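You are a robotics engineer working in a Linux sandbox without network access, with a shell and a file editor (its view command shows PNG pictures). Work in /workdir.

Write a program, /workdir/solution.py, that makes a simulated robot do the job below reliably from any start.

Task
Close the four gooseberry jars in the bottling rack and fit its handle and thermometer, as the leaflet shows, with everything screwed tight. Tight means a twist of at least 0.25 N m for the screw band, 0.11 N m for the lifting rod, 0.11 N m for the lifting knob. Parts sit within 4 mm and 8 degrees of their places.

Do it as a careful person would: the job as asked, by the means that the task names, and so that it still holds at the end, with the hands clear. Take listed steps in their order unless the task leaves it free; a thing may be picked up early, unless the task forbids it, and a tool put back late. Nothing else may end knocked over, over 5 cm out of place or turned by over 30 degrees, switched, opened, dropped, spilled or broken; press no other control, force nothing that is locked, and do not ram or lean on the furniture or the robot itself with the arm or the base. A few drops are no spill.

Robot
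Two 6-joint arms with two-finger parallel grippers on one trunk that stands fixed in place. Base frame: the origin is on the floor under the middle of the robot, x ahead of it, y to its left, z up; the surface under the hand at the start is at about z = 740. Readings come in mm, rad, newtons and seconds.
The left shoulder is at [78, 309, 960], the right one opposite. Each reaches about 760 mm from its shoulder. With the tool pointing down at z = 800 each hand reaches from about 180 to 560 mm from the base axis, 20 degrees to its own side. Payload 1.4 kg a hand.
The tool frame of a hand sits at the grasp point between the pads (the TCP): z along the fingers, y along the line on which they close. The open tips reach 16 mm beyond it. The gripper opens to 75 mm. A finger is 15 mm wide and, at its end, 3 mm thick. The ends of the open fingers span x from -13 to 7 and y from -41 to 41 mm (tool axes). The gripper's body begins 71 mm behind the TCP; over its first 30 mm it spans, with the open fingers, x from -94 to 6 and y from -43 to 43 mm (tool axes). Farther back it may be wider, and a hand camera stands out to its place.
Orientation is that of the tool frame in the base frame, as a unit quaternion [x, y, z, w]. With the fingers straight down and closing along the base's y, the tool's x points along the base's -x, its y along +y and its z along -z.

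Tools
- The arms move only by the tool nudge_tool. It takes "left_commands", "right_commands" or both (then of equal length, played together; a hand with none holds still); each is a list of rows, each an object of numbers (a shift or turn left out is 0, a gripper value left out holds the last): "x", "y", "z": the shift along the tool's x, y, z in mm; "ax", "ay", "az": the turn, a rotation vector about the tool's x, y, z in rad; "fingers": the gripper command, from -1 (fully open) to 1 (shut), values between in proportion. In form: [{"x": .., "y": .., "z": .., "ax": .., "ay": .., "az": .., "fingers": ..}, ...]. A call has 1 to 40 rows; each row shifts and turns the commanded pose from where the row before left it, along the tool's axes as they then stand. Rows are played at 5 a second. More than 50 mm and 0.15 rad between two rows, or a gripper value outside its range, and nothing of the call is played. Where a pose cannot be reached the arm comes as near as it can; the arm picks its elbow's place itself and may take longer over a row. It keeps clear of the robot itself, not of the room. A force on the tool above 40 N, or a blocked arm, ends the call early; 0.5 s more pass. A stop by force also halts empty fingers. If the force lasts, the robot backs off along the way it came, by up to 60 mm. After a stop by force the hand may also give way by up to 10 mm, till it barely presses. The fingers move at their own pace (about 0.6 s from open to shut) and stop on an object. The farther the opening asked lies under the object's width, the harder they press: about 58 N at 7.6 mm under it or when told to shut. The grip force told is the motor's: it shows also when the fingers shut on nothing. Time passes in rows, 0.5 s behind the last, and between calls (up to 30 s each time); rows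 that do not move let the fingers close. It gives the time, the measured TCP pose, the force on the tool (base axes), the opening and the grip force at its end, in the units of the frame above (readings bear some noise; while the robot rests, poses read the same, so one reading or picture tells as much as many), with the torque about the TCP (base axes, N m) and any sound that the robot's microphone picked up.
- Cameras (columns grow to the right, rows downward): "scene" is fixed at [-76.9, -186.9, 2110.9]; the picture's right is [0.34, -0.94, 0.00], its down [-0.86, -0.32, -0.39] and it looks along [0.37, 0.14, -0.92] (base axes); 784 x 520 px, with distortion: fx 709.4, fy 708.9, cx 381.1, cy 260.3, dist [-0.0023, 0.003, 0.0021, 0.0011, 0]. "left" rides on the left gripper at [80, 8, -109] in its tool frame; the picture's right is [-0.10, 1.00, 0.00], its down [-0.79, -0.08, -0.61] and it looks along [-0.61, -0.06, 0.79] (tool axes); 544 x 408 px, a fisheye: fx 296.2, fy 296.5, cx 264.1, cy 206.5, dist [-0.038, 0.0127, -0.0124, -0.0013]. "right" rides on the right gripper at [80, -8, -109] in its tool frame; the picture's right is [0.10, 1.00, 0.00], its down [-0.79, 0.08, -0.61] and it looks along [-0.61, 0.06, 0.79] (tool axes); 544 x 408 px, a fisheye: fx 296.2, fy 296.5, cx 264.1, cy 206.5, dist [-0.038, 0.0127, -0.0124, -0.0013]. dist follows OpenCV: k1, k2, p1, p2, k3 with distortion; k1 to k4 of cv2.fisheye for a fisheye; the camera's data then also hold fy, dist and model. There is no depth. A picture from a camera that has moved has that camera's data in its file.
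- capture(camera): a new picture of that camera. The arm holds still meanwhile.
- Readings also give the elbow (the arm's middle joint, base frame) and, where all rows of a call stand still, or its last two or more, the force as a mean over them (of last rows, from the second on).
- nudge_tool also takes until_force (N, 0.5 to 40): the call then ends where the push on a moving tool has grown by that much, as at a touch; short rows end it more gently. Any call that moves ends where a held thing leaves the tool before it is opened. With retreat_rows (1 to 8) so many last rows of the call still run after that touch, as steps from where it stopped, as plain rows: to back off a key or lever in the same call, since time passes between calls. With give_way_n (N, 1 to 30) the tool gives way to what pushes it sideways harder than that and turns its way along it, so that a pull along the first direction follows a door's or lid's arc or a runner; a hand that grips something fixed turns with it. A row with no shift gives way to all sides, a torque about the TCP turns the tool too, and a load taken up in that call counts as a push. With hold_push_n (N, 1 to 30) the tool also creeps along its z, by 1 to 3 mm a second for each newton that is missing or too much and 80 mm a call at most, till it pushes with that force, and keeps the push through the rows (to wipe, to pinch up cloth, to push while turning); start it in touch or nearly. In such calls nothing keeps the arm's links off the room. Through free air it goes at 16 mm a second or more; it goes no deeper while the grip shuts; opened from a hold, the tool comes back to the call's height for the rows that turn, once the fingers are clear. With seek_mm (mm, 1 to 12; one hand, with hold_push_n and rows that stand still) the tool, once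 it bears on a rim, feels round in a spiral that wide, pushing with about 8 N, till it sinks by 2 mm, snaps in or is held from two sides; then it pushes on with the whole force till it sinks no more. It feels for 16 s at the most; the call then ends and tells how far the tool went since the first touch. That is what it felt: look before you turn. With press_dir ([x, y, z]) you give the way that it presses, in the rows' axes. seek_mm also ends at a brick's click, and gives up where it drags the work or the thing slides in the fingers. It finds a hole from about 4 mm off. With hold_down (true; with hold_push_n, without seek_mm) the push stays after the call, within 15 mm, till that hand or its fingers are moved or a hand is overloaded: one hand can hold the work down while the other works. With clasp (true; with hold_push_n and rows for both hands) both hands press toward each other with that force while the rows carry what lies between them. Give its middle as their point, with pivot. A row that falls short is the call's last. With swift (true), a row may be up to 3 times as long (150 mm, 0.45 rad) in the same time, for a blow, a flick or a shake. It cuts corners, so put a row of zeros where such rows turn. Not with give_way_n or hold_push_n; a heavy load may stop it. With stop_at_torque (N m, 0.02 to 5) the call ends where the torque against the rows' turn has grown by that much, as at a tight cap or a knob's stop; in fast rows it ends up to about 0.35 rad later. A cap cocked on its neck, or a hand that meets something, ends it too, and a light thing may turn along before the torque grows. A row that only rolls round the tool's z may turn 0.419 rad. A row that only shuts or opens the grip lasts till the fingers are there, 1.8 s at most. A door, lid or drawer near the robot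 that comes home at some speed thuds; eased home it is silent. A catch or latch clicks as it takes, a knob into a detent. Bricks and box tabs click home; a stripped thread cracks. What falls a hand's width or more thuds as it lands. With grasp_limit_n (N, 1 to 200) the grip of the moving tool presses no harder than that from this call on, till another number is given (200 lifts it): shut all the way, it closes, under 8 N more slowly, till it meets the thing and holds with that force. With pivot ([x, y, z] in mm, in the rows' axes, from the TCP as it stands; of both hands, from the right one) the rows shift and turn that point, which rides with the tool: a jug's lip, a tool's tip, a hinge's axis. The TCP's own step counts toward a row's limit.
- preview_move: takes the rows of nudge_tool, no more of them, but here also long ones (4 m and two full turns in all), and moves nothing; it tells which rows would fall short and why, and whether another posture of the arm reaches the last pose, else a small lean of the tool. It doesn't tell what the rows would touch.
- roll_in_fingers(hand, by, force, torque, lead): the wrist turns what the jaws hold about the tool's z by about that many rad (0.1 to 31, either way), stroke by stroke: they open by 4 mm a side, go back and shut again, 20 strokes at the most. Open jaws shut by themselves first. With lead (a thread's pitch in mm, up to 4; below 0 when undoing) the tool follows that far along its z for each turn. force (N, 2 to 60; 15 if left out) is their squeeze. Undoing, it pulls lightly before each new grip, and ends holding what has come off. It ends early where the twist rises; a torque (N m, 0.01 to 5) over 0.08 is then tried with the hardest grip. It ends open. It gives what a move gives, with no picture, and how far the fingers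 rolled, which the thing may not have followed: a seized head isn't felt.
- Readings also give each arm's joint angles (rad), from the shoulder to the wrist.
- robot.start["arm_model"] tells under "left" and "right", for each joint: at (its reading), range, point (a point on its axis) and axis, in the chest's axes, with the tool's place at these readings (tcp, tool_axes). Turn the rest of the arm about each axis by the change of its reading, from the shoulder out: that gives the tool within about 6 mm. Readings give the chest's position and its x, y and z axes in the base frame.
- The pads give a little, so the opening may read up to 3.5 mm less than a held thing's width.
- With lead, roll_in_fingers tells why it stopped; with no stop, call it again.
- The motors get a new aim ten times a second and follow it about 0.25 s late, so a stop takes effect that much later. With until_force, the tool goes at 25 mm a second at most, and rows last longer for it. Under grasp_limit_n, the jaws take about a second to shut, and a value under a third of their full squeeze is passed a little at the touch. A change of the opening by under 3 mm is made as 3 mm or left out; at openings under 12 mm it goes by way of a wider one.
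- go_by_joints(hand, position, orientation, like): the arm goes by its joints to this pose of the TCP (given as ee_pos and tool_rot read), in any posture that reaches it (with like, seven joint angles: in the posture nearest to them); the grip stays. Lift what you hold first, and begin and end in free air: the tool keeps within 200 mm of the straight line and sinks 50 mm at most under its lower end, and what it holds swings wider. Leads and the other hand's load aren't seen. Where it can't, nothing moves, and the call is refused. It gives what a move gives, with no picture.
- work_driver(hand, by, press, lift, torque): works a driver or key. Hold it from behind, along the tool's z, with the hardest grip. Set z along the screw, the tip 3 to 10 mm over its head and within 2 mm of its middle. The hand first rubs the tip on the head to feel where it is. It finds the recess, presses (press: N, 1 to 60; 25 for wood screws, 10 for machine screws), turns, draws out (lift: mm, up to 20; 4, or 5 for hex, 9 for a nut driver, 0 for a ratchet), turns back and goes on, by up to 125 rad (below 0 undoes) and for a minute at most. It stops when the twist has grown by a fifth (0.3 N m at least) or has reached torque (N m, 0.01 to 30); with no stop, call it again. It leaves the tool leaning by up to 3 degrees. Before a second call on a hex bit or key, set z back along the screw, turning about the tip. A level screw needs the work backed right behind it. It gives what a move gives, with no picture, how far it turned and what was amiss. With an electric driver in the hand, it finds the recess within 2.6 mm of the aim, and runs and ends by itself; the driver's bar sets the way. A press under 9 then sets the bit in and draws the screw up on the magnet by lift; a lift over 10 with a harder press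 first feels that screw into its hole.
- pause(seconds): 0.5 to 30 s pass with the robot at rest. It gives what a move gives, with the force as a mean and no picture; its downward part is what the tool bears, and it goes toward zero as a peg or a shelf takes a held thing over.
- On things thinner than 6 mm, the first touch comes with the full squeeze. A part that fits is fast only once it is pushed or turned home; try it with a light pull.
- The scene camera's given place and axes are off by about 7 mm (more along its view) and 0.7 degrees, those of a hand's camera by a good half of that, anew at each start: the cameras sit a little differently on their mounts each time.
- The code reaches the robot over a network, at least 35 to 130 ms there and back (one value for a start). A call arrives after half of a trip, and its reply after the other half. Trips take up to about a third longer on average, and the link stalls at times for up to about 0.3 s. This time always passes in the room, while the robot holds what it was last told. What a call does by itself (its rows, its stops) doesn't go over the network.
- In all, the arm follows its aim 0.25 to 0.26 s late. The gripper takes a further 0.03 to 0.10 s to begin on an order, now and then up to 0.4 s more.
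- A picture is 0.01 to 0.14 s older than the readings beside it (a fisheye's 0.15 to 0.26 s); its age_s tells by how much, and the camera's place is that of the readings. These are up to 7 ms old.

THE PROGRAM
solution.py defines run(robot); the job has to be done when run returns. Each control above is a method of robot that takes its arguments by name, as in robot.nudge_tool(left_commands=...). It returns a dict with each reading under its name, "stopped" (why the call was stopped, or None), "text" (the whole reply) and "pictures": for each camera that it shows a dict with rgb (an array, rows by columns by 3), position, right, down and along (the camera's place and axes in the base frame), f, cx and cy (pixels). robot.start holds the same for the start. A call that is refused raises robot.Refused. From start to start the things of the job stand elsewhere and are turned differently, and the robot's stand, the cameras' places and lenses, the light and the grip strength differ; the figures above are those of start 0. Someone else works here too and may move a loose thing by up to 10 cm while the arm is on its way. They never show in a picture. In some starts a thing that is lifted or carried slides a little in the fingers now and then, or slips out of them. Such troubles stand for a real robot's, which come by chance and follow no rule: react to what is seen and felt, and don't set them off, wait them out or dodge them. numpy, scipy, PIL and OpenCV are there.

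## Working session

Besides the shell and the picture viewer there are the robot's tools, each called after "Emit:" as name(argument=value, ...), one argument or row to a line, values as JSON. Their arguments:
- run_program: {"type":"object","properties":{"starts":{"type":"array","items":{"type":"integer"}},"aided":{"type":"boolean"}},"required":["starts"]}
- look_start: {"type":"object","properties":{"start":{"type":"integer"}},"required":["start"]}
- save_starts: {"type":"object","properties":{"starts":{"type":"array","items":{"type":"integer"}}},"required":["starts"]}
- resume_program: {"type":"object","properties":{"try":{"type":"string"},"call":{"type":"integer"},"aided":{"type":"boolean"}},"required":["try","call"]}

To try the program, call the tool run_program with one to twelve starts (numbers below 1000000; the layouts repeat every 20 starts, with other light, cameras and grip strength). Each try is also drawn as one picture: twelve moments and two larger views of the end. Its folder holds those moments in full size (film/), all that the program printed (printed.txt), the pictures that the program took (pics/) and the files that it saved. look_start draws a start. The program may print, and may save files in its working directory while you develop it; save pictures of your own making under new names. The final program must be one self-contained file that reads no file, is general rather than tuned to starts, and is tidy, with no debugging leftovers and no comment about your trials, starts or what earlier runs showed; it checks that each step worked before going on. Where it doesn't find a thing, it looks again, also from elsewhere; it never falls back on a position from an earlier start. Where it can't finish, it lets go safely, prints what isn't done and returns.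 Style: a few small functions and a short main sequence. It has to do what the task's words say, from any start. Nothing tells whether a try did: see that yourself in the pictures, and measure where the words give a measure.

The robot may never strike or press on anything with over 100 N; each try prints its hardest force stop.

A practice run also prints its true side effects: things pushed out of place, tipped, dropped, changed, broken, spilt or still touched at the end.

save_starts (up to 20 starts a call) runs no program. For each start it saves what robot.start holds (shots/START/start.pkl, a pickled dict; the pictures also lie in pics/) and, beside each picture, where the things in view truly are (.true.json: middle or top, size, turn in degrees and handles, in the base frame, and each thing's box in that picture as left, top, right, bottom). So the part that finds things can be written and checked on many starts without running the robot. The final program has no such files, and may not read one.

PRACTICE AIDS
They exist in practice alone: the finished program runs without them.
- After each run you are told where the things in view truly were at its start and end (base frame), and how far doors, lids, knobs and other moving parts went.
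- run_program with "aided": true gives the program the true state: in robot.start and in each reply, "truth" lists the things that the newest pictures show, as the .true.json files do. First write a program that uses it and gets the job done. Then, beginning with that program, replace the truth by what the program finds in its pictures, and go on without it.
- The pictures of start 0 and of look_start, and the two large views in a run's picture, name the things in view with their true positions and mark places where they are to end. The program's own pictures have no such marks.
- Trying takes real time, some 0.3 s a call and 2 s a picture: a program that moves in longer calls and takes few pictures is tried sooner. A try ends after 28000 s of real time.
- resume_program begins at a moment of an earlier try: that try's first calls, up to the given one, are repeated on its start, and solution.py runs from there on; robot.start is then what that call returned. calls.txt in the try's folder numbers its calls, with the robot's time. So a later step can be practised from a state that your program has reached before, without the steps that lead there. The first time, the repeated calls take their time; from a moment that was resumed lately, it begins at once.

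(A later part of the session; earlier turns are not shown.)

```bash
cd /workdir && cat src/a_geo.py src/b_arm.py src/c_hand.py src/c_view.py
```

```text
import copy
import functools
import itertools

import cv2
import numpy as np
from scipy.ndimage import maximum_filter
from scipy.optimize import least_squares
from scipy.spatial.transform import Rotation

TABLE = 740.0
BOARD = TABLE + 10
PUCK_TOP = BOARD + 12
UP = np.array([0.0, 0.0, 1.0])


class Trouble(Exception):
    """A step did not work."""


# ---------------------------------------------------------------- geometry

def unit(v):
    return v / (np.linalg.norm(v, axis=-1, keepdims=True) + 1e-12)


def turn(vector):
    """Rotation matrix of a rotation vector."""
    return cv2.Rodrigues(np.asarray(vector, float))[0]


def turn_of(matrix):
    """Rotation vector of a rotation matrix."""
    return Rotation.from_matrix(matrix[:3, :3]).as_rotvec()


def frame(place=(0, 0, 0), axes=np.eye(3)):
    """One pose or many, from places and axes."""
    pose = np.zeros(np.broadcast_shapes(np.shape(place)[:-1], np.shape(axes)[:-2]) + (4, 4))
    pose[..., :3, :3], pose[..., :3, 3], pose[..., 3, 3] = axes, place, 1
    return pose


def spin(degrees):
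    return turn([0, 0, np.radians(degrees)])


def carry(pose, points):
    return np.asarray(points, float) @ pose[:3, :3].T + pose[:3, 3]


def inverse(pose):
    return frame(-pose[:3, :3].T @ pose[:3, 3], pose[:3, :3].T)


def shifted(pose, by):
    return frame(pose[..., :3, 3] + by, pose[..., :3, :3])


def nudged(pose, step):
    """The pose shifted by step[:3] and turned about itself by step[3:], in base axes."""
    return frame(pose[:3, 3] + step[:3], turn(step[3:]) @ pose[:3, :3])


def gap(a, b):
    """The step that takes pose a to pose b."""
    return np.r_[b[:3, 3] - a[:3, 3], turn_of(b[:3, :3] @ a[:3, :3].T)]


def squared(axes):
    u, _, vt = np.linalg.svd(np.asarray(axes, float))
    return u @ vt


def heading(pose):
    return np.degrees(np.arctan2(pose[1, 0], pose[0, 0]))


def lean(pose):
    return np.degrees(np.arccos(np.clip(pose[2, 2], -1, 1)))


def wrapped(degrees, period=360):
    return (degrees + period / 2) % period - period / 2


def pointing(yaw, pitch=0.0):
    """Tool axes: fingers down, tipped forward by pitch, the whole turned by yaw (degrees)."""
    return spin(yaw) @ turn([0, -np.radians(pitch), 0]) @ np.diag([-1.0, 1.0, -1.0])


def compass(count, offset=0.0):
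    """Level unit vectors all round."""
    angles = np.radians(offset) + np.arange(count) * 2 * np.pi / count
    return np.c_[np.cos(angles), np.sin(angles), np.zeros(count)]


# ---------------------------------------------------------------- arms

JOINTS = [0, 1, 3, 4, 5, 6]
PLAY = np.radians([0.14, 0.02, 0.02, 0.02, 0.05, 0.02])
DRAG = np.array([1.5, 4, 2, 1.5, 1.5, 1.5]) * 1e-3
STILL = np.array([1.2, 1.5, 2.5, 4, 4, 4]) * 1e-3
ROW_KEYS = ("x", "y", "z", "ax", "ay", "az")
OPEN = 75.0
STRAIGHT, BENT = 0.48, 0.87  # the elbow's limit, and the angle under which the hand swings on after a move

# A chain's errors: joint offsets, the camera's seat, the joints' give under weight, a shift of the whole.
ERROR_MEAN = np.r_[np.radians([0, -1.35, 0, 0, 0, 0]), np.zeros(6), np.radians([0.08, 0.09, 0.52, 0.62]), np.zeros(3)]
ERROR_SPREAD = np.r_[np.radians([0.6, 0.6, 0.6, 3, 2, 2.7]), [0.3] * 3, np.radians([0.22] * 3),
                     np.radians([0.02, 0.03, 0.06, 0.08]), [6.0] * 3]
TIPS = np.array([3.0, 0, 10])


def turns(axis, angles):
    """Rotation matrices about one axis."""
    cross = np.cross(np.eye(3), axis)
    angles = np.asarray(angles)[..., None, None]
    return np.eye(3) + np.sin(angles) * cross + (1 - np.cos(angles)) * (cross @ cross)


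def angle_about(axis, a, b):
    return np.arctan2(np.cross(a, b) @ axis, (a * b).sum(-1) - (a @ axis) * (b @ axis))


def apply(matrices, vectors):
    return (matrices @ vectors[..., None])[..., 0]


class Chain:
    """An arm's kinematics, as read and as they truly are."""

    def __init__(self, start, side):
        model, chest = start["arm_model"][side], np.array(start["chest position"])
        self.rest = np.array(model["at"])[JOINTS]
        self.low, self.high = np.array(model["range"])[JOINTS].T
        self.low[2] = STRAIGHT
        self.points = np.array(model["point"])[JOINTS] + chest
        self.axes = unit(np.array(model["axis"])[JOINTS])
        self.tool = frame(model["tcp"] + chest, squared(np.transpose(model["tool_axes"])))
        self.seat = self.mount = inverse(self.tool) @ camera_pose(start["pictures"][side])
        self.wrist = self.points[4] + self.axes[4] * ((self.points[5] - self.points[4]) @ self.axes[4])
        self.errors = ERROR_MEAN.copy()

    def links(self, angles):
        """Tool poses, and each joint's place and axis, for one or many postures."""
        axes, origin = np.eye(3), np.zeros(3)
        places, lines = [], []
        for j, (point, axis) in enumerate(zip(self.points, self.axes)):
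            place = origin + axes @ point
            axes = axes @ turns(axis, angles[..., j] - self.rest[j])
            origin = place - axes @ point
            places.append(origin + axes @ point)
            lines.append(axes @ axis)
        return frame(origin, axes) @ self.tool, np.stack(places, -2), np.stack(lines, -2)

    def solve(self, poses):
        """Joint angles for one or many tool poses, and how far they keep from their ends (below 0: out of reach)."""
        moved = poses @ inverse(self.tool)
        base, shoulder, elbow, hinge = self.points[:4]
        first, side, fifth, sixth = self.axes[[0, 1, 4, 5]]
        wrist = apply(moved[..., :3, :3], self.wrist) + moved[..., :3, 3]
        swing = angle_about(first, self.wrist - base, wrist - base)
        back = turns(first, -swing)
        wrist, axes = apply(back, wrist - base) + base, back @ moved[..., :3, :3]
        sway = np.arcsin(np.clip((axes @ sixth) @ side, -1, 1)) - np.arcsin(sixth @ side)
        sway = sway * np.sign(np.cross(fifth, sixth) @ side)
        pitch = angle_about(side, turns(fifth, sway) @ sixth, axes @ sixth)
        roll = angle_about(sixth, fifth, (turns(fifth, -sway) @ turns(side, -pitch) @ axes) @ fifth)
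        span = wrist - turns(side, pitch) @ (self.wrist - hinge) - shoulder
        upper, fore = elbow - shoulder, hinge - elbow
        cosine = ((span * span).sum(-1) - upper @ upper - fore @ fore) / (2 * np.sqrt((upper @ upper) * (fore @ fore)))
        bend = np.arccos(np.clip(cosine, -1, 1)) - angle_about(side, upper, fore)
        lift = angle_about(side, upper + turns(side, bend) @ fore, span)
        angles = self.rest + np.stack([swing, lift, bend, pitch - lift - bend, sway, roll], -1)
        angles = wrapped(angles - (self.low + self.high) / 2, 2 * np.pi) + (self.low + self.high) / 2
        return angles, np.minimum(angles - self.low, self.high - angles).min(-1)

    def twist(self, angles, errors):
        """How far the joints truly stand from their readings."""
        tool, places, lines = self.links(angles)
        centres = np.concatenate([(places[..., 1:3, :] + places[..., 2:4, :]) / 2, places[..., 4:, :],
                                  (tool @ [-40, 0, -110, 1])[..., None, :3]], -2)
        weights = np.array([15, 14, 4.5, 4, 8]) * 1e-3
        twist = np.zeros(angles.shape) + errors[:6]
        for j in range(1, 5):
            lever = weights[j - 1:] @ (centres[..., j - 1:, :] - places[..., j:j + 1, :])
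            twist[..., j] += errors[11 + j] * (np.cross(UP, lever) * lines[..., j, :]).sum(-1)
        return twist

    def shift(self, errors):
        """The readings are about right where the hand works, whatever the joints' offsets."""
        return errors[16:] + self.tool[:3, 3] - self.links(self.rest + self.twist(self.rest, errors))[0][:3, 3]

    def true_tool(self, angles, errors=None):
        errors = self.errors if errors is None else errors
        return shifted(self.links(angles + self.twist(angles, errors))[0], self.shift(errors))

    def true_mount(self, errors=None):
        return nudged(frame(TIPS), (self.errors if errors is None else errors)[6:12]) @ shifted(self.seat, -TIPS)

    def readings_for(self, poses):
        """The joint readings at which the tool truly has these poses, and the room left to the joints' ends."""
        angles = self.solve(shifted(poses, -self.shift(self.errors)))[0]
        angles = angles - self.twist(angles, self.errors)
        reached = np.abs(self.true_tool(angles) - poses)[..., :3, 3].max(-1) < 1
        return angles, np.where(reached, self.solve(self.links(angles)[0])[1], -1)


def line(start, end, step=30.0, swing=6.0):
    """Poses along a straight move, at most step mm and swing degrees apart."""
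    whole = gap(start, end)
    count = int(max(np.linalg.norm(whole[:3]) / step, np.degrees(np.linalg.norm(whole[3:])) / swing)) + 1
    return np.array([nudged(start, whole * (i + 1) / count) for i in range(count)])


def grip_command(width):
    return float(np.clip(1 - 2 * width / OPEN, -1, 1))


class Arm:
    """One arm, moved and read in true poses. Its aim leads the joints by their sag and their drag."""

    def __init__(self, robot, side):
        self.robot, self.side, self.chain = robot, side, Chain(robot.start, side)
        self.angles, self.slack, self.sag, self.way = self.chain.rest, np.zeros(6), np.zeros(6), np.zeros(6)
        self.outward, self.tried = np.sign(self.chain.points[0, 1]), []
        self.load = self.hold = self.held = None
        self.note(robot.start)
        self.aim = self.read

    def note(self, reply):
        self.reply = reply
        self.width, self.force, self.torque, self.squeeze = (
            np.array(reply[f"{self.side}_{k}"]) for k in ("gripper_width", "contact_force", "ft_torque", "grasp_force"))
        self.note_pose(frame(reply[self.side + "_ee_pos"], Rotation.from_quat(reply[self.side + "_tool_rot"]).as_matrix()))

    def note_pose(self, read):
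        self.read = read
        self.pass_by(self.chain.solve(read)[0])

    def pass_by(self, angles):
        """Follow the play in the gears as the motors go to new angles."""
        self.slack = np.clip(self.slack - (angles - self.angles), -PLAY, PLAY)
        self.angles = angles

    @property
    def pose(self):
        return self.chain.true_tool(self.angles + self.slack)

    @property
    def holding(self):
        return bool(self.load) and self.width > 2.5

    def check_grip(self):
        if abs(self.width - self.hold.width) > 3:
            raise Trouble(f"the {self.load.kind.name} has slipped")

    def send(self, rows, **options):
        """Play rows; where the robot has moved the aim itself, take the aim anew from the readings."""
        self.note(self.robot.nudge_tool(**{self.side + "_commands": rows}, **options))
        halted = bool(self.reply["stopped"]) or "out of reach" in self.reply["text"]
        if halted or {"hold_push_n", "give_way_n"} & set(options):
            self.aim = self.read
        return not halted

    def rows_to(self, goals):
        rows = []
        for goal in goals:
            for pose in line(self.aim, goal, 49, 8.4):
                step = inverse(self.aim) @ pose
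                rows.append(dict(zip(ROW_KEYS, np.r_[step[:3, 3], turn_of(step)].tolist())))
                self.aim = pose
        return rows

    def follow_angles(self, postures, width=None, rest=0, **options):
        """Go through postures, a row each; False if the robot stopped short."""
        aims = []
        for last, posture in zip([self.angles + self.slack, *postures], postures):
            self.way = np.where(np.abs(posture - last) > STILL, np.sign(posture - last), self.way)
            aims.append(posture + self.sag + self.way * (DRAG + PLAY))
        elbows = np.minimum(np.vstack([self.angles, postures])[-8:, 2], BENT)
        rest += int(min(35 * np.ptp(elbows), 10)) if rest else 0
        rows = self.rows_to(self.chain.links(np.array(aims))[0]) + [{"x": 0.0} for _ in range(rest)]
        if width is not None:
            rows[0]["fingers"] = grip_command(width)
        for angles in postures[:-1] if np.abs(postures[-1] - self.angles).max() > 0.1 else ():
            self.pass_by(angles)
        return all(self.send(rows[i:i + 40], **options) for i in range(0, len(rows), 40))

    def postures(self, poses):
        angles, room = self.chain.readings_for(np.asarray(poses))
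        if room.min() < -0.02:
            raise Trouble(f"the {self.side} hand cannot reach {np.round(poses[-1][:3, 3])}")
        return angles

    def follow(self, poses, **options):
        return self.follow_angles(self.postures(poses), **options)

    def glide(self, pose, step=30.0, **options):
        """Move in a straight line."""
        return self.follow(line(self.pose, pose, step), **options)

    def swing_path(self, start, end):
        """Postures from one to another, easing in and out."""
        poses = self.chain.links(np.linspace(start, end, 5))[0]
        steps = np.array([gap(a, b) for a, b in zip(poses, poses[1:])])
        count = int(max(np.linalg.norm(steps[:, :3], axis=1).sum() / 36, np.linalg.norm(steps[:, 3:], axis=1).sum() / 0.115)) + 2
        pace = np.minimum(np.minimum(np.arange(count) + 0.6, count - 0.4 - np.arange(count)), 1.5)
        return start + np.cumsum(pace)[:, None] / pace.sum() * (end - start)

    def swing(self, pose, **options):
        """Move by the joints."""
        return self.follow_angles(self.swing_path(self.angles, self.postures([pose])[0]), **options)

    def trim(self):
        """In free air: learn the sag from how far the joints trail their aim."""
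        trail = self.chain.solve(self.aim)[0] - self.angles - self.slack - self.way * (DRAG + PLAY)
        self.sag = np.clip((self.sag + trail) / 2, -0.03, 0.03)

    def settle(self, pose, within=0.7, tries=5):
        """Correct the aim till the hand rests at a pose in free air; small errors of the wrist are left to the big joints."""
        for _ in range(tries):
            miss = gap(self.pose, pose)
            if np.linalg.norm(miss[:3]) < within and np.linalg.norm(miss[3:]) < 0.015:
                break
            self.trim()
            now = self.angles + self.slack
            tool, places, lines = self.chain.links(now)
            sweep = np.cross(lines, tool[:3, 3] - places).T
            move = self.postures([pose])[0] - now
            spared = np.where(np.abs(move[3:]) < 0.006, move[3:], 0)
            self.follow_angles([now + move + np.r_[np.linalg.solve(sweep[:, :3], sweep[:, 3:] @ spared), -spared]], rest=1)

    def lower(self, poses):
        """Go through poses in free air and correct the aim at each: joints that are on the move follow best."""
        for pose in poses:
            self.trim()
            self.glide(pose, step=7, rest=1)
        self.trim()

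    def shape(self, width=OPEN):
        """Points over the hand and what it holds."""
        return np.vstack([hand_shape(self.width), carry(self.held, self.load.kind.hull)]) if self.load else hand_shape(width)

    def grip(self, width, **options):
        """Set the fingers and wait for them."""
        self.send([{"fingers": grip_command(width)}, {"x": 0.0}], **options)

    def look(self):
        picture = self.robot.capture(camera=self.side)["pictures"][self.side]
        self.note_pose(camera_pose(picture) @ inverse(self.chain.mount))
        view = View(picture, self.chain, self.angles + self.slack)
        hide_hand(view, self.width)
        return view


# ---------------------------------------------------------------- the hand's shape

# Slices of a finger: z, the x of its slanted edge, its thickness. Its straight edge is at x = 6.
FINGER = np.array([[15.5, -4.2, 2.6], [8, -11.5, 4], [0, -19, 5.4], [-11, -29, 7.4], [-20, -37.5, 11.3], [-30, -47, 15.5],
                   [-40, -60, 19.7], [-52, -92, 23], [-66, -94, 24]])


def finger_slices(width, side):
    """Corners of each slice of one finger, in the tool's frame."""
    return np.array([[[x, side * (width / 2 + y), z] for x in (6, back) for y in (0, thick)] for z, back, thick in FINGER])


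def block(xs, ys, zs):
    return np.array(list(itertools.product(xs, ys, zs)), float)


def hand_shape(width):
    """Points over the fingers, the gripper's body, the camera and the wrist, in the tool's frame."""
    fingers = np.concatenate([finger_slices(width, side) for side in (-1, 1)]).reshape(-1, 2, 2, 3)
    between = [fingers[:, 0] + share * (fingers[:, 1] - fingers[:, 0]) for share in np.linspace(0, 1, 5)]
    camera = block(*[(-15, 0, 15)] * 3) @ turn([0, -0.66, 0]).T + [80, 0, -109]
    return np.vstack([np.reshape(between, (-1, 3)), block(range(-94, 7, 20), range(-50, 51, 20), [-64]),
                      camera + [0, 8, 0], camera - [0, 8, 0], block([25, 45], [-10, 10], [-112]),
                      block([-90, -44, 0], [-42, 0, 42], [-90, -120, -160, -200, -240])])


def hand_points(poses, shape):
    return shape @ np.swapaxes(poses[..., :3, :3], -1, -2) + poses[..., None, :3, 3]


def hide(view, points, margin):
    """Take the hull of some points out of the view's free pixels."""
    hull = cv2.convexHull(np.int32(np.round(view.pixels(points))))
    cv2.fillConvexPoly(view.free, hull, 0)
    cv2.polylines(view.free, [hull], True, 0, 2 * margin)


def hide_hand(view, width):
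    for side in (-1, 1):
        slices = carry(view.tool, finger_slices(width, side))
        for index in range(len(slices) - 1):
            hide(view, slices[index:index + 2].reshape(-1, 3), 3 + index // 2)
    for y in range(-50, 50, 20):
        hide(view, carry(view.tool, block([-94, 6], [y, y + 20], [-63, -80, -100, -130])), 6)


def finger_outline(eye):
    """The open fingers' silhouette."""
    corners = np.array([[6, 16, -31.6], [6, 7.4, -11], [6, 2.6, 15.5], [6, 0, 15.5], [-4.2, 0, 15.6], [-46, 0, -30]])
    sides = [(0, 1, 0, 10), (0, 1, 0, 14), (0, 0, 1, 3), (0, -1, 0, 4), (0, -1, 0, 24)]
    edges = [segment(*(corners[i:i + 2] + [0, OPEN / 2, 0]) * mirror, np.multiply(side[:3], mirror), BRIGHT, side[3])
             for mirror in ([1, 1, 1], [1, -1, 1]) for i, side in enumerate(sides)]
    return sum(edges[1:], edges[0])


def seat_camera(chain, views):
    """Work out how the camera sits on the hand from where the fingers show in all its views."""
    view = copy.copy(views[0])
    view.rgb, view.pose, view.free = np.median([v.rgb for v in views], 0), chain.mount, np.ones_like(view.free)
    edges, shifts = finger_outline(None), block(*[range(-16, 17, 2)] * 3)
    moved, normals = view.pixels(edges.points + shifts[:, None]), edges.drawn(view, np.eye(4))[1]
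    steps = step_sizes(view.colours(moved + 2 * normals) - view.colours(moved - 2 * normals), edges.change)
    start = frame(shifts[np.tanh(steps / 40).mean(1).argmax()])
    fit = fit_pose([view], start, finger_outline, [4, 4, 4, 0.3, 0.3, 0.3], (6, 4, 3, 2, 2), pivot=view.eye)
    if fit.share < 0.5:
        raise Trouble("a camera does not see its fingers")
    chain.seat = inverse(fit.pose) @ chain.mount


# ---------------------------------------------------------------- pictures

BRIGHT = np.array([1, 1, 1.0]) / 3
WARM = np.array([1, 0, -1.0]) / 2


def camera_pose(picture):
    return frame(picture["position"], squared(np.transpose([picture[k] for k in ("right", "down", "along")])))


class View:
    """A hand camera's picture with its lens, its pose and the pixels that the hand leaves free."""

    def __init__(self, picture, chain, angles):
        self.chain, self.angles, self.dist = chain, angles, picture["dist"]
        self.focal = np.array([picture["f"], picture["fy"]])
        self.centre = np.array([picture["cx"], picture["cy"]])
        self.rgb = cv2.GaussianBlur(np.float32(picture["rgb"]), (0, 0), 0.6)
        rows, columns = np.indices(self.rgb.shape[:2])
        self.free = np.uint8(np.hypot(columns - self.centre[0], rows - self.centre[1]) < 0.98 * self.focal[0])
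        self.place()

    def place(self):
        """Take the pose from the arm's errors as they are known now."""
        self.tool = self.chain.true_tool(self.angles)
        self.pose = self.tool @ self.chain.true_mount()

    @property
    def eye(self):
        return self.pose[:3, 3]

    def grain(self):
        return grain(self.rgb, 1) * self.free[..., None]

    def green(self):
        return cv2.GaussianBlur(np.float32(greenness(self, np.indices(self.free.shape)[::-1].transpose(1, 2, 0))), (0, 0), 1.5) * self.free

    def bend(self, angle):
        """The fisheye's factor on an angle."""
        return np.polyval([*self.dist[::-1], 1], angle * angle)

    def pixels(self, points):
        local = (np.asarray(points, float) - self.eye) @ self.pose[:3, :3]
        off = np.hypot(local[..., 0], local[..., 1]) + 1e-9
        angle = np.minimum(np.arctan2(off, local[..., 2]), 1.3)
        return local[..., :2] * (angle * self.bend(angle) / off)[..., None] * self.focal + self.centre

    def rays(self, pixels):
        flat = (np.asarray(pixels, float) - self.centre) / self.focal
        angle = seen = np.linalg.norm(flat, axis=-1, keepdims=True)
        for _ in range(8):
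            angle = np.minimum(seen / self.bend(angle), 1.3)
        return np.concatenate([unit(flat) * np.sin(angle), np.cos(angle)], -1) @ self.pose[:3, :3].T

    def ground(self, pixels, height):
        rays = self.rays(pixels)
        return self.eye + rays * (height - self.eye[2]) / rays[..., 2:]

    def shows(self, pixels):
        return sample(self.free, pixels, cv2.INTER_NEAREST) > 0

    def colours(self, pixels):
        return sample(self.rgb, pixels)


def sample(image, pixels, method=cv2.INTER_LINEAR):
    pixels = np.float32(pixels)
    flat = pixels.reshape(-1, 2)
    grid = np.resize(flat, (len(flat) // 1024 + 1, 1024, 2))
    values = cv2.remap(image, grid, None, method).reshape(-1, *image.shape[2:])
    return values[:len(flat)].reshape(pixels.shape[:-1] + image.shape[2:])


class Edges:
    """Points on a thing's visible edges, in its own frame.

    Each has the edge's direction, a direction that leads across it, and the change of colour that way
    (zeros where any change will do)."""

    def __init__(self, points, along, across, change):
        self.points = np.reshape(points, (-1, 3)).astype(float)
        self.along, self.across, self.change = (np.broadcast_to(a, self.points.shape) for a in (along, across, change))

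    def fields(self):
        return self.points, self.along, self.across, self.change

    def __getitem__(self, chosen):
        return Edges(*(a[chosen] for a in self.fields()))

    def __add__(self, other):
        return Edges(*(np.vstack(pair) for pair in zip(self.fields(), other.fields())))

    def drawn(self, view, pose):
        """Pixels and unit normals in a view."""
        pixels, along, across = view.pixels(carry(pose, [self.points, self.points + 0.3 * self.along,
                                                         self.points + 0.3 * self.across]))
        normals = unit((along - pixels)[:, ::-1] * [1, -1])
        return pixels, normals * np.where(((across - pixels) * normals).sum(1) < 0, -1, 1)[:, None]


def segment(start, end, across, change, count):
    shares = (np.arange(count)[:, None] + 0.5) / count
    return Edges(start + shares * (end - start), unit(end - start), across, change)


def step_sizes(steps, change):
    """How much of the expected change there is in some steps of colour."""
    return np.where(change.any(-1), np.einsum("...i,...i", steps, change), np.sqrt(np.einsum("...i,...i", steps, steps) / 3))


def steps_across(view, pixels, normals, change, reach):
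    """For each edge point, the size of the colour step at half-pixel offsets along its normal."""
    offsets = np.arange(-reach - 1, reach + 1.01, 0.5)
    line = pixels[:, None] + offsets[:, None] * normals[:, None]
    sideways = (normals[:, ::-1] * [1, -1])[:, None]
    profile = sum(view.colours(line + k * sideways) for k in (-1, 0, 1)) / 3
    sizes = step_sizes(profile[:, 2:] - profile[:, :-2], change[:, None])
    return offsets[1:-1], sizes * view.shows(line[:, 1:-1])


def find_edges(view, pose, edges, reach):
    """The edges that the view can show, where it has them, their normals and their strength."""
    pixels, normals = edges.drawn(view, pose)
    shown = view.shows(pixels)
    edges, pixels, normals = edges[shown], pixels[shown], normals[shown]
    offsets, sizes = steps_across(view, pixels, normals, edges.change, reach)
    left, middle, right = sizes[:, :-2], sizes[:, 1:-1], sizes[:, 2:]
    peaks = middle * ((middle >= left) & (middle >= right))
    best = np.argmax(np.sqrt(np.maximum(peaks, 0)) * np.exp(-0.5 * (offsets[1:-1] / reach) ** 2), 1)
    a, b, c, strength = (v[np.arange(len(best)), best] for v in (left, middle, right, peaks))
    offset = offsets[best + 1] + 0.5 * np.clip(0.5 * (a - c) / np.minimum(a - 2 * b + c, -1e-6), -1, 1)
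    return edges, pixels + offset[:, None] * normals, normals, np.clip((strength - 1.5) / 4, 0, 1)


class Fit:
    """A pose fitted to edges, with the share of them that it meets and its information matrix."""

    def __init__(self, pose, share, count, information):
        self.pose, self.share, self.count, self.information = pose, share, count, information


def fit_pose(views, pose, outline, spread, reaches=(6, 4, 3, 2, 2), pivot=(0, 0, 0)):
    """Move a pose till the outline lies on the views' edges; spread is its prior about the pivot (mm and degrees, base axes)."""
    prior = pose = pose @ frame(pivot)
    stiffness = 1 / (np.r_[spread[:3], np.radians(spread[3:])] + 1e-6) ** 2
    probes = np.diag([0.1, 0.1, 0.1, 0.002, 0.002, 0.002])
    back = inverse(frame(pivot))
    for reach in reaches:
        found = [(v, *find_edges(v, pose @ back, outline(carry(inverse(pose @ back), v.eye)), reach)) for v in views]
        trust = np.concatenate([f[4] for f in found])

        def misses(at):
            return np.concatenate([((v.pixels(carry(at @ back, e.points)) - px) * n).sum(1) for v, e, px, n, _ in found])

        miss = misses(pose)
        slope = np.array([(misses(nudged(pose, p)) - miss) / p.sum() for p in probes])
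        for _ in range(3):
            weights = trust / (1 + (miss / (0.25 * reach + 0.1)) ** 2) ** 2
            information = (slope * weights) @ slope.T
            step = np.linalg.solve(information + np.diag(stiffness), stiffness * gap(pose, prior) - slope @ (weights * miss))
            pose = nudged(pose, step)
            miss = misses(pose)
    met = trust * (np.abs(miss) < 0.8)
    return Fit(pose @ back, met.sum() / max(len(met), 1), met.sum(), information)
```

```bash
cd /workdir && cat src/d_rack.py src/e_parts.py
```

```text
# ---------------------------------------------------------------- the rack

POCKETS = 47.25 * np.array([[1, -1, 0], [1, 1, 0], [-1, -1, 0], [-1, 1, 0]])
SLEEVE = np.array([75.4, 0, 0])
RIM = 27.9


def circle(centre, radius, change, count=32):
    out = compass(count)
    return Edges(centre + radius * out, np.cross(UP, out), out, change)


def hexagon(centre, apothem, change, count=6):
    out = np.repeat(compass(6, 30), count, 0)
    along = np.cross(UP, out)
    spots = np.tile(np.linspace(-0.42, 0.42, count), 6)[:, None] * apothem
    return Edges(centre + apothem * out + spots * along, along, out, change)


def facing(edges, eye):
    return (unit(eye - edges.points) * edges.across).sum(1)


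def rack_outline(eye, filled=()):
    """The pockets' rims and the plate's sides, less what the pockets, the sleeve and jars in them hide."""
    out = np.repeat(compass(4), 20, 0)
    along = np.cross(UP, out)
    plate = Edges(out * [89.75, 87.75, 0] + np.tile(np.linspace(-62, 62, 20), 4)[:, None] * along + 6.3 * UP, along, out, WARM)
    edges = plate[facing(plate, eye) < 0]
    for index, pocket in enumerate(POCKETS):
        outer, inner = hexagon(pocket + RIM * UP, 30.15, -BRIGHT), hexagon(pocket + RIM * UP, 26.95, BRIGHT)
        edges += outer[facing(outer, eye) > 0.15]
        if index not in filled:
            edges += inner[facing(inner, eye) < -0.15]
    sight = unit(eye - edges.points)
    heights = np.arange(9, 100, 3.0)
    passing = edges.points[:, None] + sight[:, None] * ((heights - edges.points[:, 2:]) / sight[:, 2:])[..., None]
    blocked = (np.linalg.norm((passing - SLEEVE)[..., :2], axis=2) < 12) & (heights < 52)
    for index, pocket in enumerate(POCKETS):
        inside = ((passing - pocket) @ compass(6, 30).T).max(2)
        blocked |= (inside < 32) & (heights < RIM) | (inside < 28) & (index in filled)
    return edges[~(blocked & (heights > edges.points[:, 2:] + 1.5)).any(1)]


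def blueness(rgb):
    return (rgb[..., 2] - rgb[..., 0]) / (rgb[..., 2] + rgb[..., 0] + 20)


def table_grid(step, height, near=(450, 0), half=(300, 650)):
    x, y = np.meshgrid(*(np.arange(c - h, c + h + 1e-6, step) for c, h in zip(near[:2], half)), indexing="ij")
    return np.stack([x, y, np.full(x.shape, float(height))], -1)


def disc_mean(image, radius):
    kernel = np.float32(np.hypot(*np.ogrid[-int(radius):int(radius) + 1, -int(radius):int(radius) + 1]) <= radius)
    return cv2.filter2D(np.float32(image), -1, kernel / kernel.sum())


def rack_guess(view):
    """The place on the table that is bluest against its surroundings, and how plainly."""
    grid = table_grid(4, TABLE + 14, (460, 0), (220, 400))
    pixels = view.pixels(grid)
    blue = blueness(view.colours(pixels))
    blue = np.minimum(np.where(view.shows(pixels), blue, np.median(blue[view.shows(pixels)])), 0.2)
    inner = disc_mean(blue, 22)
    score = inner - (disc_mean(blue, 34) * 34 ** 2 - disc_mean(blue, 27) * 27 ** 2) / (34 ** 2 - 27 ** 2)
    score += disc_mean(blue > 0.1, 22) / 4
    return score.max(), frame([*grid.reshape(-1, 3)[score.argmax(), :2], TABLE])


def edge_score(view, pose, edges, shifts, reach):
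    """How well the edges are met when their picture is shifted by each of some pixel offsets."""
    pixels, normals = edges.drawn(view, pose)
    moved = pixels + shifts[:, None]
    steps = step_sizes(view.colours(moved + reach * normals) - view.colours(moved - reach * normals), edges.change)
    return (np.tanh(steps / 15) * view.shows(moved)).mean(1)


def spot_rack(view, guess, doubt, yaws=(0,), scales=(1,), outline=rack_outline):
    """The rack's pose as one view has it; the guess may be off by doubt pixels."""
    loose = [30, 30, 30, 6, 6, 6]
    shifts = table_grid(2, 0, (0, 0), (doubt, doubt))[..., :2].reshape(-1, 2)
    trials = []
    for yaw in yaws:
        for scale in scales:
            pose = frame(view.eye + scale * (guess[:3, 3] - view.eye), spin(yaw) @ guess[:3, :3])
            scores = edge_score(view, pose, outline(carry(inverse(pose), view.eye)), shifts, 1.5)
            ray = view.rays(view.pixels(pose[:3, 3]) + shifts[scores.argmax()])
            swing = turn(np.cross(unit(pose[:3, 3] - view.eye), ray))
            trials.append((scores.max(), frame(view.eye + swing @ (pose[:3, 3] - view.eye), swing @ pose[:3, :3])))
    trials.sort(key=lambda trial: -trial[0])
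    fits = [fit_pose([view], pose, outline, loose, (6, 5, 4, 3, 2, 2)) for _, pose in trials[:3]]
    return max(fits, key=lambda fit: fit.count)


# ---------------------------------------------------------------- calibration

class Sighting:
    """The rack's pose in a hand camera's frame, with the joint angles at the time."""

    def __init__(self, view, fit):
        self.angles, self.local = view.angles, inverse(view.pose) @ fit.pose
        noise = np.linalg.inv(fit.information * 4 + 1e-6 * np.eye(6)) + np.diag(np.r_[[0.3] * 3, np.radians([0.07] * 3)] ** 2)
        self.whiten = np.linalg.cholesky(np.linalg.inv(noise)).T


def calibrate(sightings, rack):
    """Set the chains' errors so that all sightings (a list for each chain) show one level rack; returns its pose."""
    def unpack(x):
        return frame([x[0], x[1], TABLE], spin(x[2])), ERROR_MEAN + ERROR_SPREAD * x[3:].reshape(len(sightings), -1)

    def misses(x):
        rack, errors = unpack(x)
        result = [x[3:]]
        for (chain, seen), error in zip(sightings.items(), errors):
            racks = chain.true_tool(np.array([s.angles for s in seen]), error) @ chain.true_mount(error) @ [s.local for s in seen]
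            steps = np.c_[racks[:, :3, 3] - rack[:3, 3], Rotation.from_matrix(racks[:, :3, :3] @ rack[:3, :3].T).as_rotvec()]
            steps = apply(np.array([s.whiten for s in seen]), steps)
            result.append((steps / (1 + (steps ** 2).sum(1, keepdims=True) / 15) ** 0.3).ravel())
        return np.concatenate(result)

    guess = np.r_[rack[:2, 3], heading(rack), np.ravel([(chain.errors - ERROR_MEAN) / ERROR_SPREAD for chain in sightings])]
    rack, errors = unpack(least_squares(misses, guess, ftol=1e-4, max_nfev=20).x)
    for chain, error in zip(sightings, errors):
        chain.errors = error
    return rack


def aimed(arm, target, axes, distance, above=-16.0):
    """The tool pose with these axes whose camera sees a point at that distance, so many degrees off its middle."""
    mount = arm.chain.true_mount()
    sight = mount[:3, :3] @ [0, np.sin(np.radians(above)), np.cos(np.radians(above))]
    return frame(target - apply(axes, mount[:3, 3] + distance * sight), axes)


def bearing(arm, place):
    return np.degrees(np.arctan2(*(place[:2] - arm.chain.points[0, :2])[::-1]))


def rack_stations(arm, rack, floor):
    """Reachable poses over the floor height that see the rack from many sides, the most unlike ones first."""
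    poses = []
    for tip, roll, sway, distance in itertools.product(range(-30, 41, 10), range(-100, 101, 20), (-20, 0, 20), range(220, 421, 40)):
        axes = spin(bearing(arm, rack[:3, 3])) @ turn(np.radians([sway, -tip, 0])) @ pointing(roll)
        poses.append(aimed(arm, rack[:3, 3] + 15 * UP, axes, distance, -20))
    poses = np.array(poses)
    angles, room = arm.chain.readings_for(poses)
    sight = rack[:3, 3] - (poses @ arm.chain.mount)[:, :3, 3]
    good = (room > 0.15) & (hand_points(poses, hand_shape(OPEN))[..., 2].min(1) > floor) & (unit(sight)[:, 2] < -0.7) & (poses[:, 0, 3] < 560)
    poses, angles, cost = poses[good], angles[good], np.linalg.norm(sight[good], axis=1) / 150
    chosen = [np.argmin(cost + np.abs(angles[:, 5]) + np.abs(angles[:, 4] - np.pi / 2))]
    while len(chosen) < min(12, len(poses)):
        apart = np.linalg.norm((angles[:, None] - angles[chosen]) * [2, 1.5, 1.5, 1.5, 1.5, 0.7], axis=2).min(1)
        chosen.append(np.argmax(apart - 0.5 * cost))
    return poses[chosen]


def sight_rack(view, guess, *search):
    """A list with the view's sighting of the rack, if it has a good one."""
    fit = spot_rack(view, guess, *search)
    return [Sighting(view, fit)] if fit.share > 0.6 and fit.count > 60 else []


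def first_sighting(views):
    """Find the rack in the views that show most of it."""
    for (_, guess), view in sorted(((rack_guess(view), view) for view in views), key=lambda pair: -pair[0][0]):
        for seen in sight_rack(view, guess, 30, range(-40, 41, 5), (0.96, 1.04)):
            return seen, view.pose @ seen.local
    raise Trouble("the rack is not to be seen")


def learn_arm(arm, views, sightings):
    """Work out the arm's errors from its views and from looks at the rack in many postures; returns the rack's pose."""
    seat_camera(arm.chain, views)
    for view in views:
        view.place()
    first, rack = first_sighting(views)
    seen = sightings[arm.chain] = [first]
    rack = calibrate(sightings, rack)
    for pose in rack_stations(arm, rack, TABLE + 185):
        if len(seen) < 9 and arm.chain.readings_for(pose)[1] > 0.03 and arm.swing(pose, rest=2):
            views.append(arm.look())
            seen += sight_rack(views[-1], rack, 16 if len(seen) > 2 else 36, (0,) if len(seen) > 2 else (-4, 0, 4))
            rack = calibrate(sightings, rack)
    if len(seen) < 5:
        raise Trouble(f"the {arm.side} camera does not find the rack")
    for view in views:
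        view.place()
        if not any(view.angles is s.angles for s in seen) and view.shows(view.pixels(carry(rack, POCKETS))).all():
            seen += sight_rack(view, rack, 8)
    return calibrate(sightings, rack)


# ---------------------------------------------------------------- the parts' shapes

ANY = np.zeros(3)
RED = np.array([1, -1, 0.0]) / 1.4


class Kind:
    """A part as a stack of cylinders (radius, bottom, top), with its tint against wood and other marked edges.

    Above the height smooth the stack stands for a rounded shape, of which only the silhouette shows.
    It may be found with any of its leans (degrees); rests tells at which leans it may be let go, and how it then settles."""

    def __init__(self, name, stack, **traits):
        self.name, self.stack = name, np.array(stack, float)
        self.tint, self.marks, self.smooth, self.rests = ANY, None, np.inf, {0: 0}
        vars(self).update(traits, bulk=np.array(traits.get("bulk", stack), float))
        self.hull = np.vstack([radius * compass(12) + z * UP for radius, *ends in self.bulk for z in ends])
        self.size = len(self.outline(np.array([100, 0, 200])).points)

    def crosses(self, points, rays):
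        """Whether rays from points run into the stack."""
        radius, bottom, top = self.stack.T[:, :, None]
        square, half = (rays[:, :2] ** 2).sum(1) + 1e-9, (points * rays)[:, :2].sum(1)
        root = half ** 2 - square * ((points[:, :2] ** 2).sum(1) - (radius - 0.1) ** 2)
        side = (-half + np.sqrt(np.maximum(root, 0)) * [[[-1]], [[1]]]) / square
        ends = (np.array([bottom + 0.1, top - 0.1]) - points[:, 2]) / (rays[:, 2] + 1e-9)
        return (np.minimum(side[1], ends.max(0)) > np.maximum(np.maximum(side[0], ends.min(0)), 0) + 1e-6).any(0)

    def outline(self, eye):
        """The edges that show from an eye (in the part's frame)."""
        rows = []
        for radius, bottom, top in self.stack:
            out = compass(int(radius * 1.6) + 8)
            rows += [np.hstack([radius * out + z * UP, np.cross(UP, out), out + up * UP]) for z, up in ((bottom, -1), (top, 1))]
            graze = np.arccos(min(radius / (np.hypot(*eye[:2]) + 1e-9), 1))
            for angle in np.arctan2(eye[1], eye[0]) + np.array([-graze, graze]):
                out = np.array([np.cos(angle), np.sin(angle), 0])
                rows += [np.r_[radius * out + z * UP, UP, out] for z in np.arange(bottom + 2, top - 1, 4 / np.sin(graze + 0.01))]
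        points, along, across = np.split(np.vstack(rows), 3, 1)
        sight = unit(eye - points)
        outer = ~self.crosses(points, -sight)
        edges = Edges(points, along, across, -self.tint * outer[:, None])
        edges = edges[~self.crosses(points, sight) & (outer | (points[:, 2] < self.smooth))]
        return edges + self.marks(eye) if self.marks else edges


def opening(radius, height, change, side=1):
    """Marks for a hole in a part's top (side 1) or bottom (side -1)."""
    edges = circle(height * UP, radius, change, int(radius * 1.6) + 8)
    return lambda eye: edges[:None if side * (eye[2] - height) > 15 else 0]


def flats(eye):
    """Marks for the jar's six sides."""
    edges = hexagon(0 * UP, 26, ANY) + hexagon(48 * UP, 26, ANY)
    edges = edges[facing(edges, eye) > 0]
    out = np.repeat(compass(6), 8, 0)
    corners = Edges(30 * out + np.tile(np.linspace(4, 44, 8), 6)[:, None] * UP, UP, np.cross(UP, out), ANY)
    return edges + corners[(unit(eye * [1, 1, 0]) * out).sum(1) > -0.45]


def neck(eye):
    """Marks for the jar's neck, and for its contents, which show through the glass only from the side."""
    aside, steep = unit(np.cross(UP, eye)), unit(eye - 30 * UP)[2]
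    lines = [(21.8, 55, 68, 4)] + [(22.2, 4, 40, 9)] * int(abs(steep) < 0.75)
    sides = [segment(radius * out + low * UP, radius * out + high * UP, out, ANY, count)
             for radius, low, high, count in lines for out in (aside, -aside)]
    base = circle(4 * UP, 22, ANY, 40)
    return sum(sides, circle(68.8 * UP, 21.6, ANY, 44) + base[(steep < 0.6) & ((eye[2] < 0) | (base.points[:, :2] @ eye[:2] > 0))])


JAR = Kind("jar", [(22, 47.6, 48), (12.8, 48, 61.1)], tint=-RED, marks=neck, bulk=[(28, 0, 48), (21.7, 48, 73)],
           count=4, middle=30, leans=(0, 14, 90, 110), rests={0: 0, 90: 90})
RING = Kind("ring", [(21.9, 0, 3.5)], tint=RED, marks=opening(16.7, 3.5, RED), count=4, middle=2, leans=(0, 25))
LID = Kind("lid", [(20.9, 7.3, 11.2), (11.6, 11.2, 20.8)], tint=-RED, bulk=[(12.5, 0, 7), (21.5, 7, 11), (12, 11, 22)],
           count=4, middle=12, leans=(0, 25))
BAND = Kind("band", [(25.5, 0, 19.5)], marks=opening(14.7, 20.5, BRIGHT), count=4, middle=15, leans=(0, 15))
THERMOMETER = Kind("thermometer", [(6.85, 0, 124.3), (8.1, 124.3, 141.4)], count=1, middle=133, leans=(0,),
                   rests={90: 90})
ROD = Kind("rod", [(7.9, 0, 14.5), (6, 14.5, 87), (9.85, 87, 109), (3.7, 109, 120.8)], count=1, middle=112, leans=(0,),
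           rests={0: 0, 90: 90})
KNOB = Kind("knob", [(10.6, 0, 16), (18.4, 16, 28), (15, 28.3, 30), (11, 28.3, 31.6), (6, 28.3, 33)], smooth=28.1,
            marks=opening(4.2, 0, BRIGHT, -1), count=1, middle=20, leans=(0, 180, 90, 62), rests={0: 0, 90: 90, 105: 90})
KINDS = (JAR, RING, LID, BAND, THERMOMETER, ROD, KNOB)

FLATS = Kind("flats", [(22, 3, 47.5)], marks=flats)
HOLDER = Kind("holder", [(17, 0, 31)], middle=15)
PUCK = Kind("puck", [(19.5, -12, 0), (16, 0, 4)], middle=0)
POCKET = Kind("pocket", [(33, 0, RIM)], middle=14)
TUBE = Kind("sleeve", [(10, 6, 50)], marks=opening(7, 50, BRIGHT), middle=50)
STUD = Kind("stud", [(8, 6, 19.5), (3.7, 19.5, 33)], middle=33)
```

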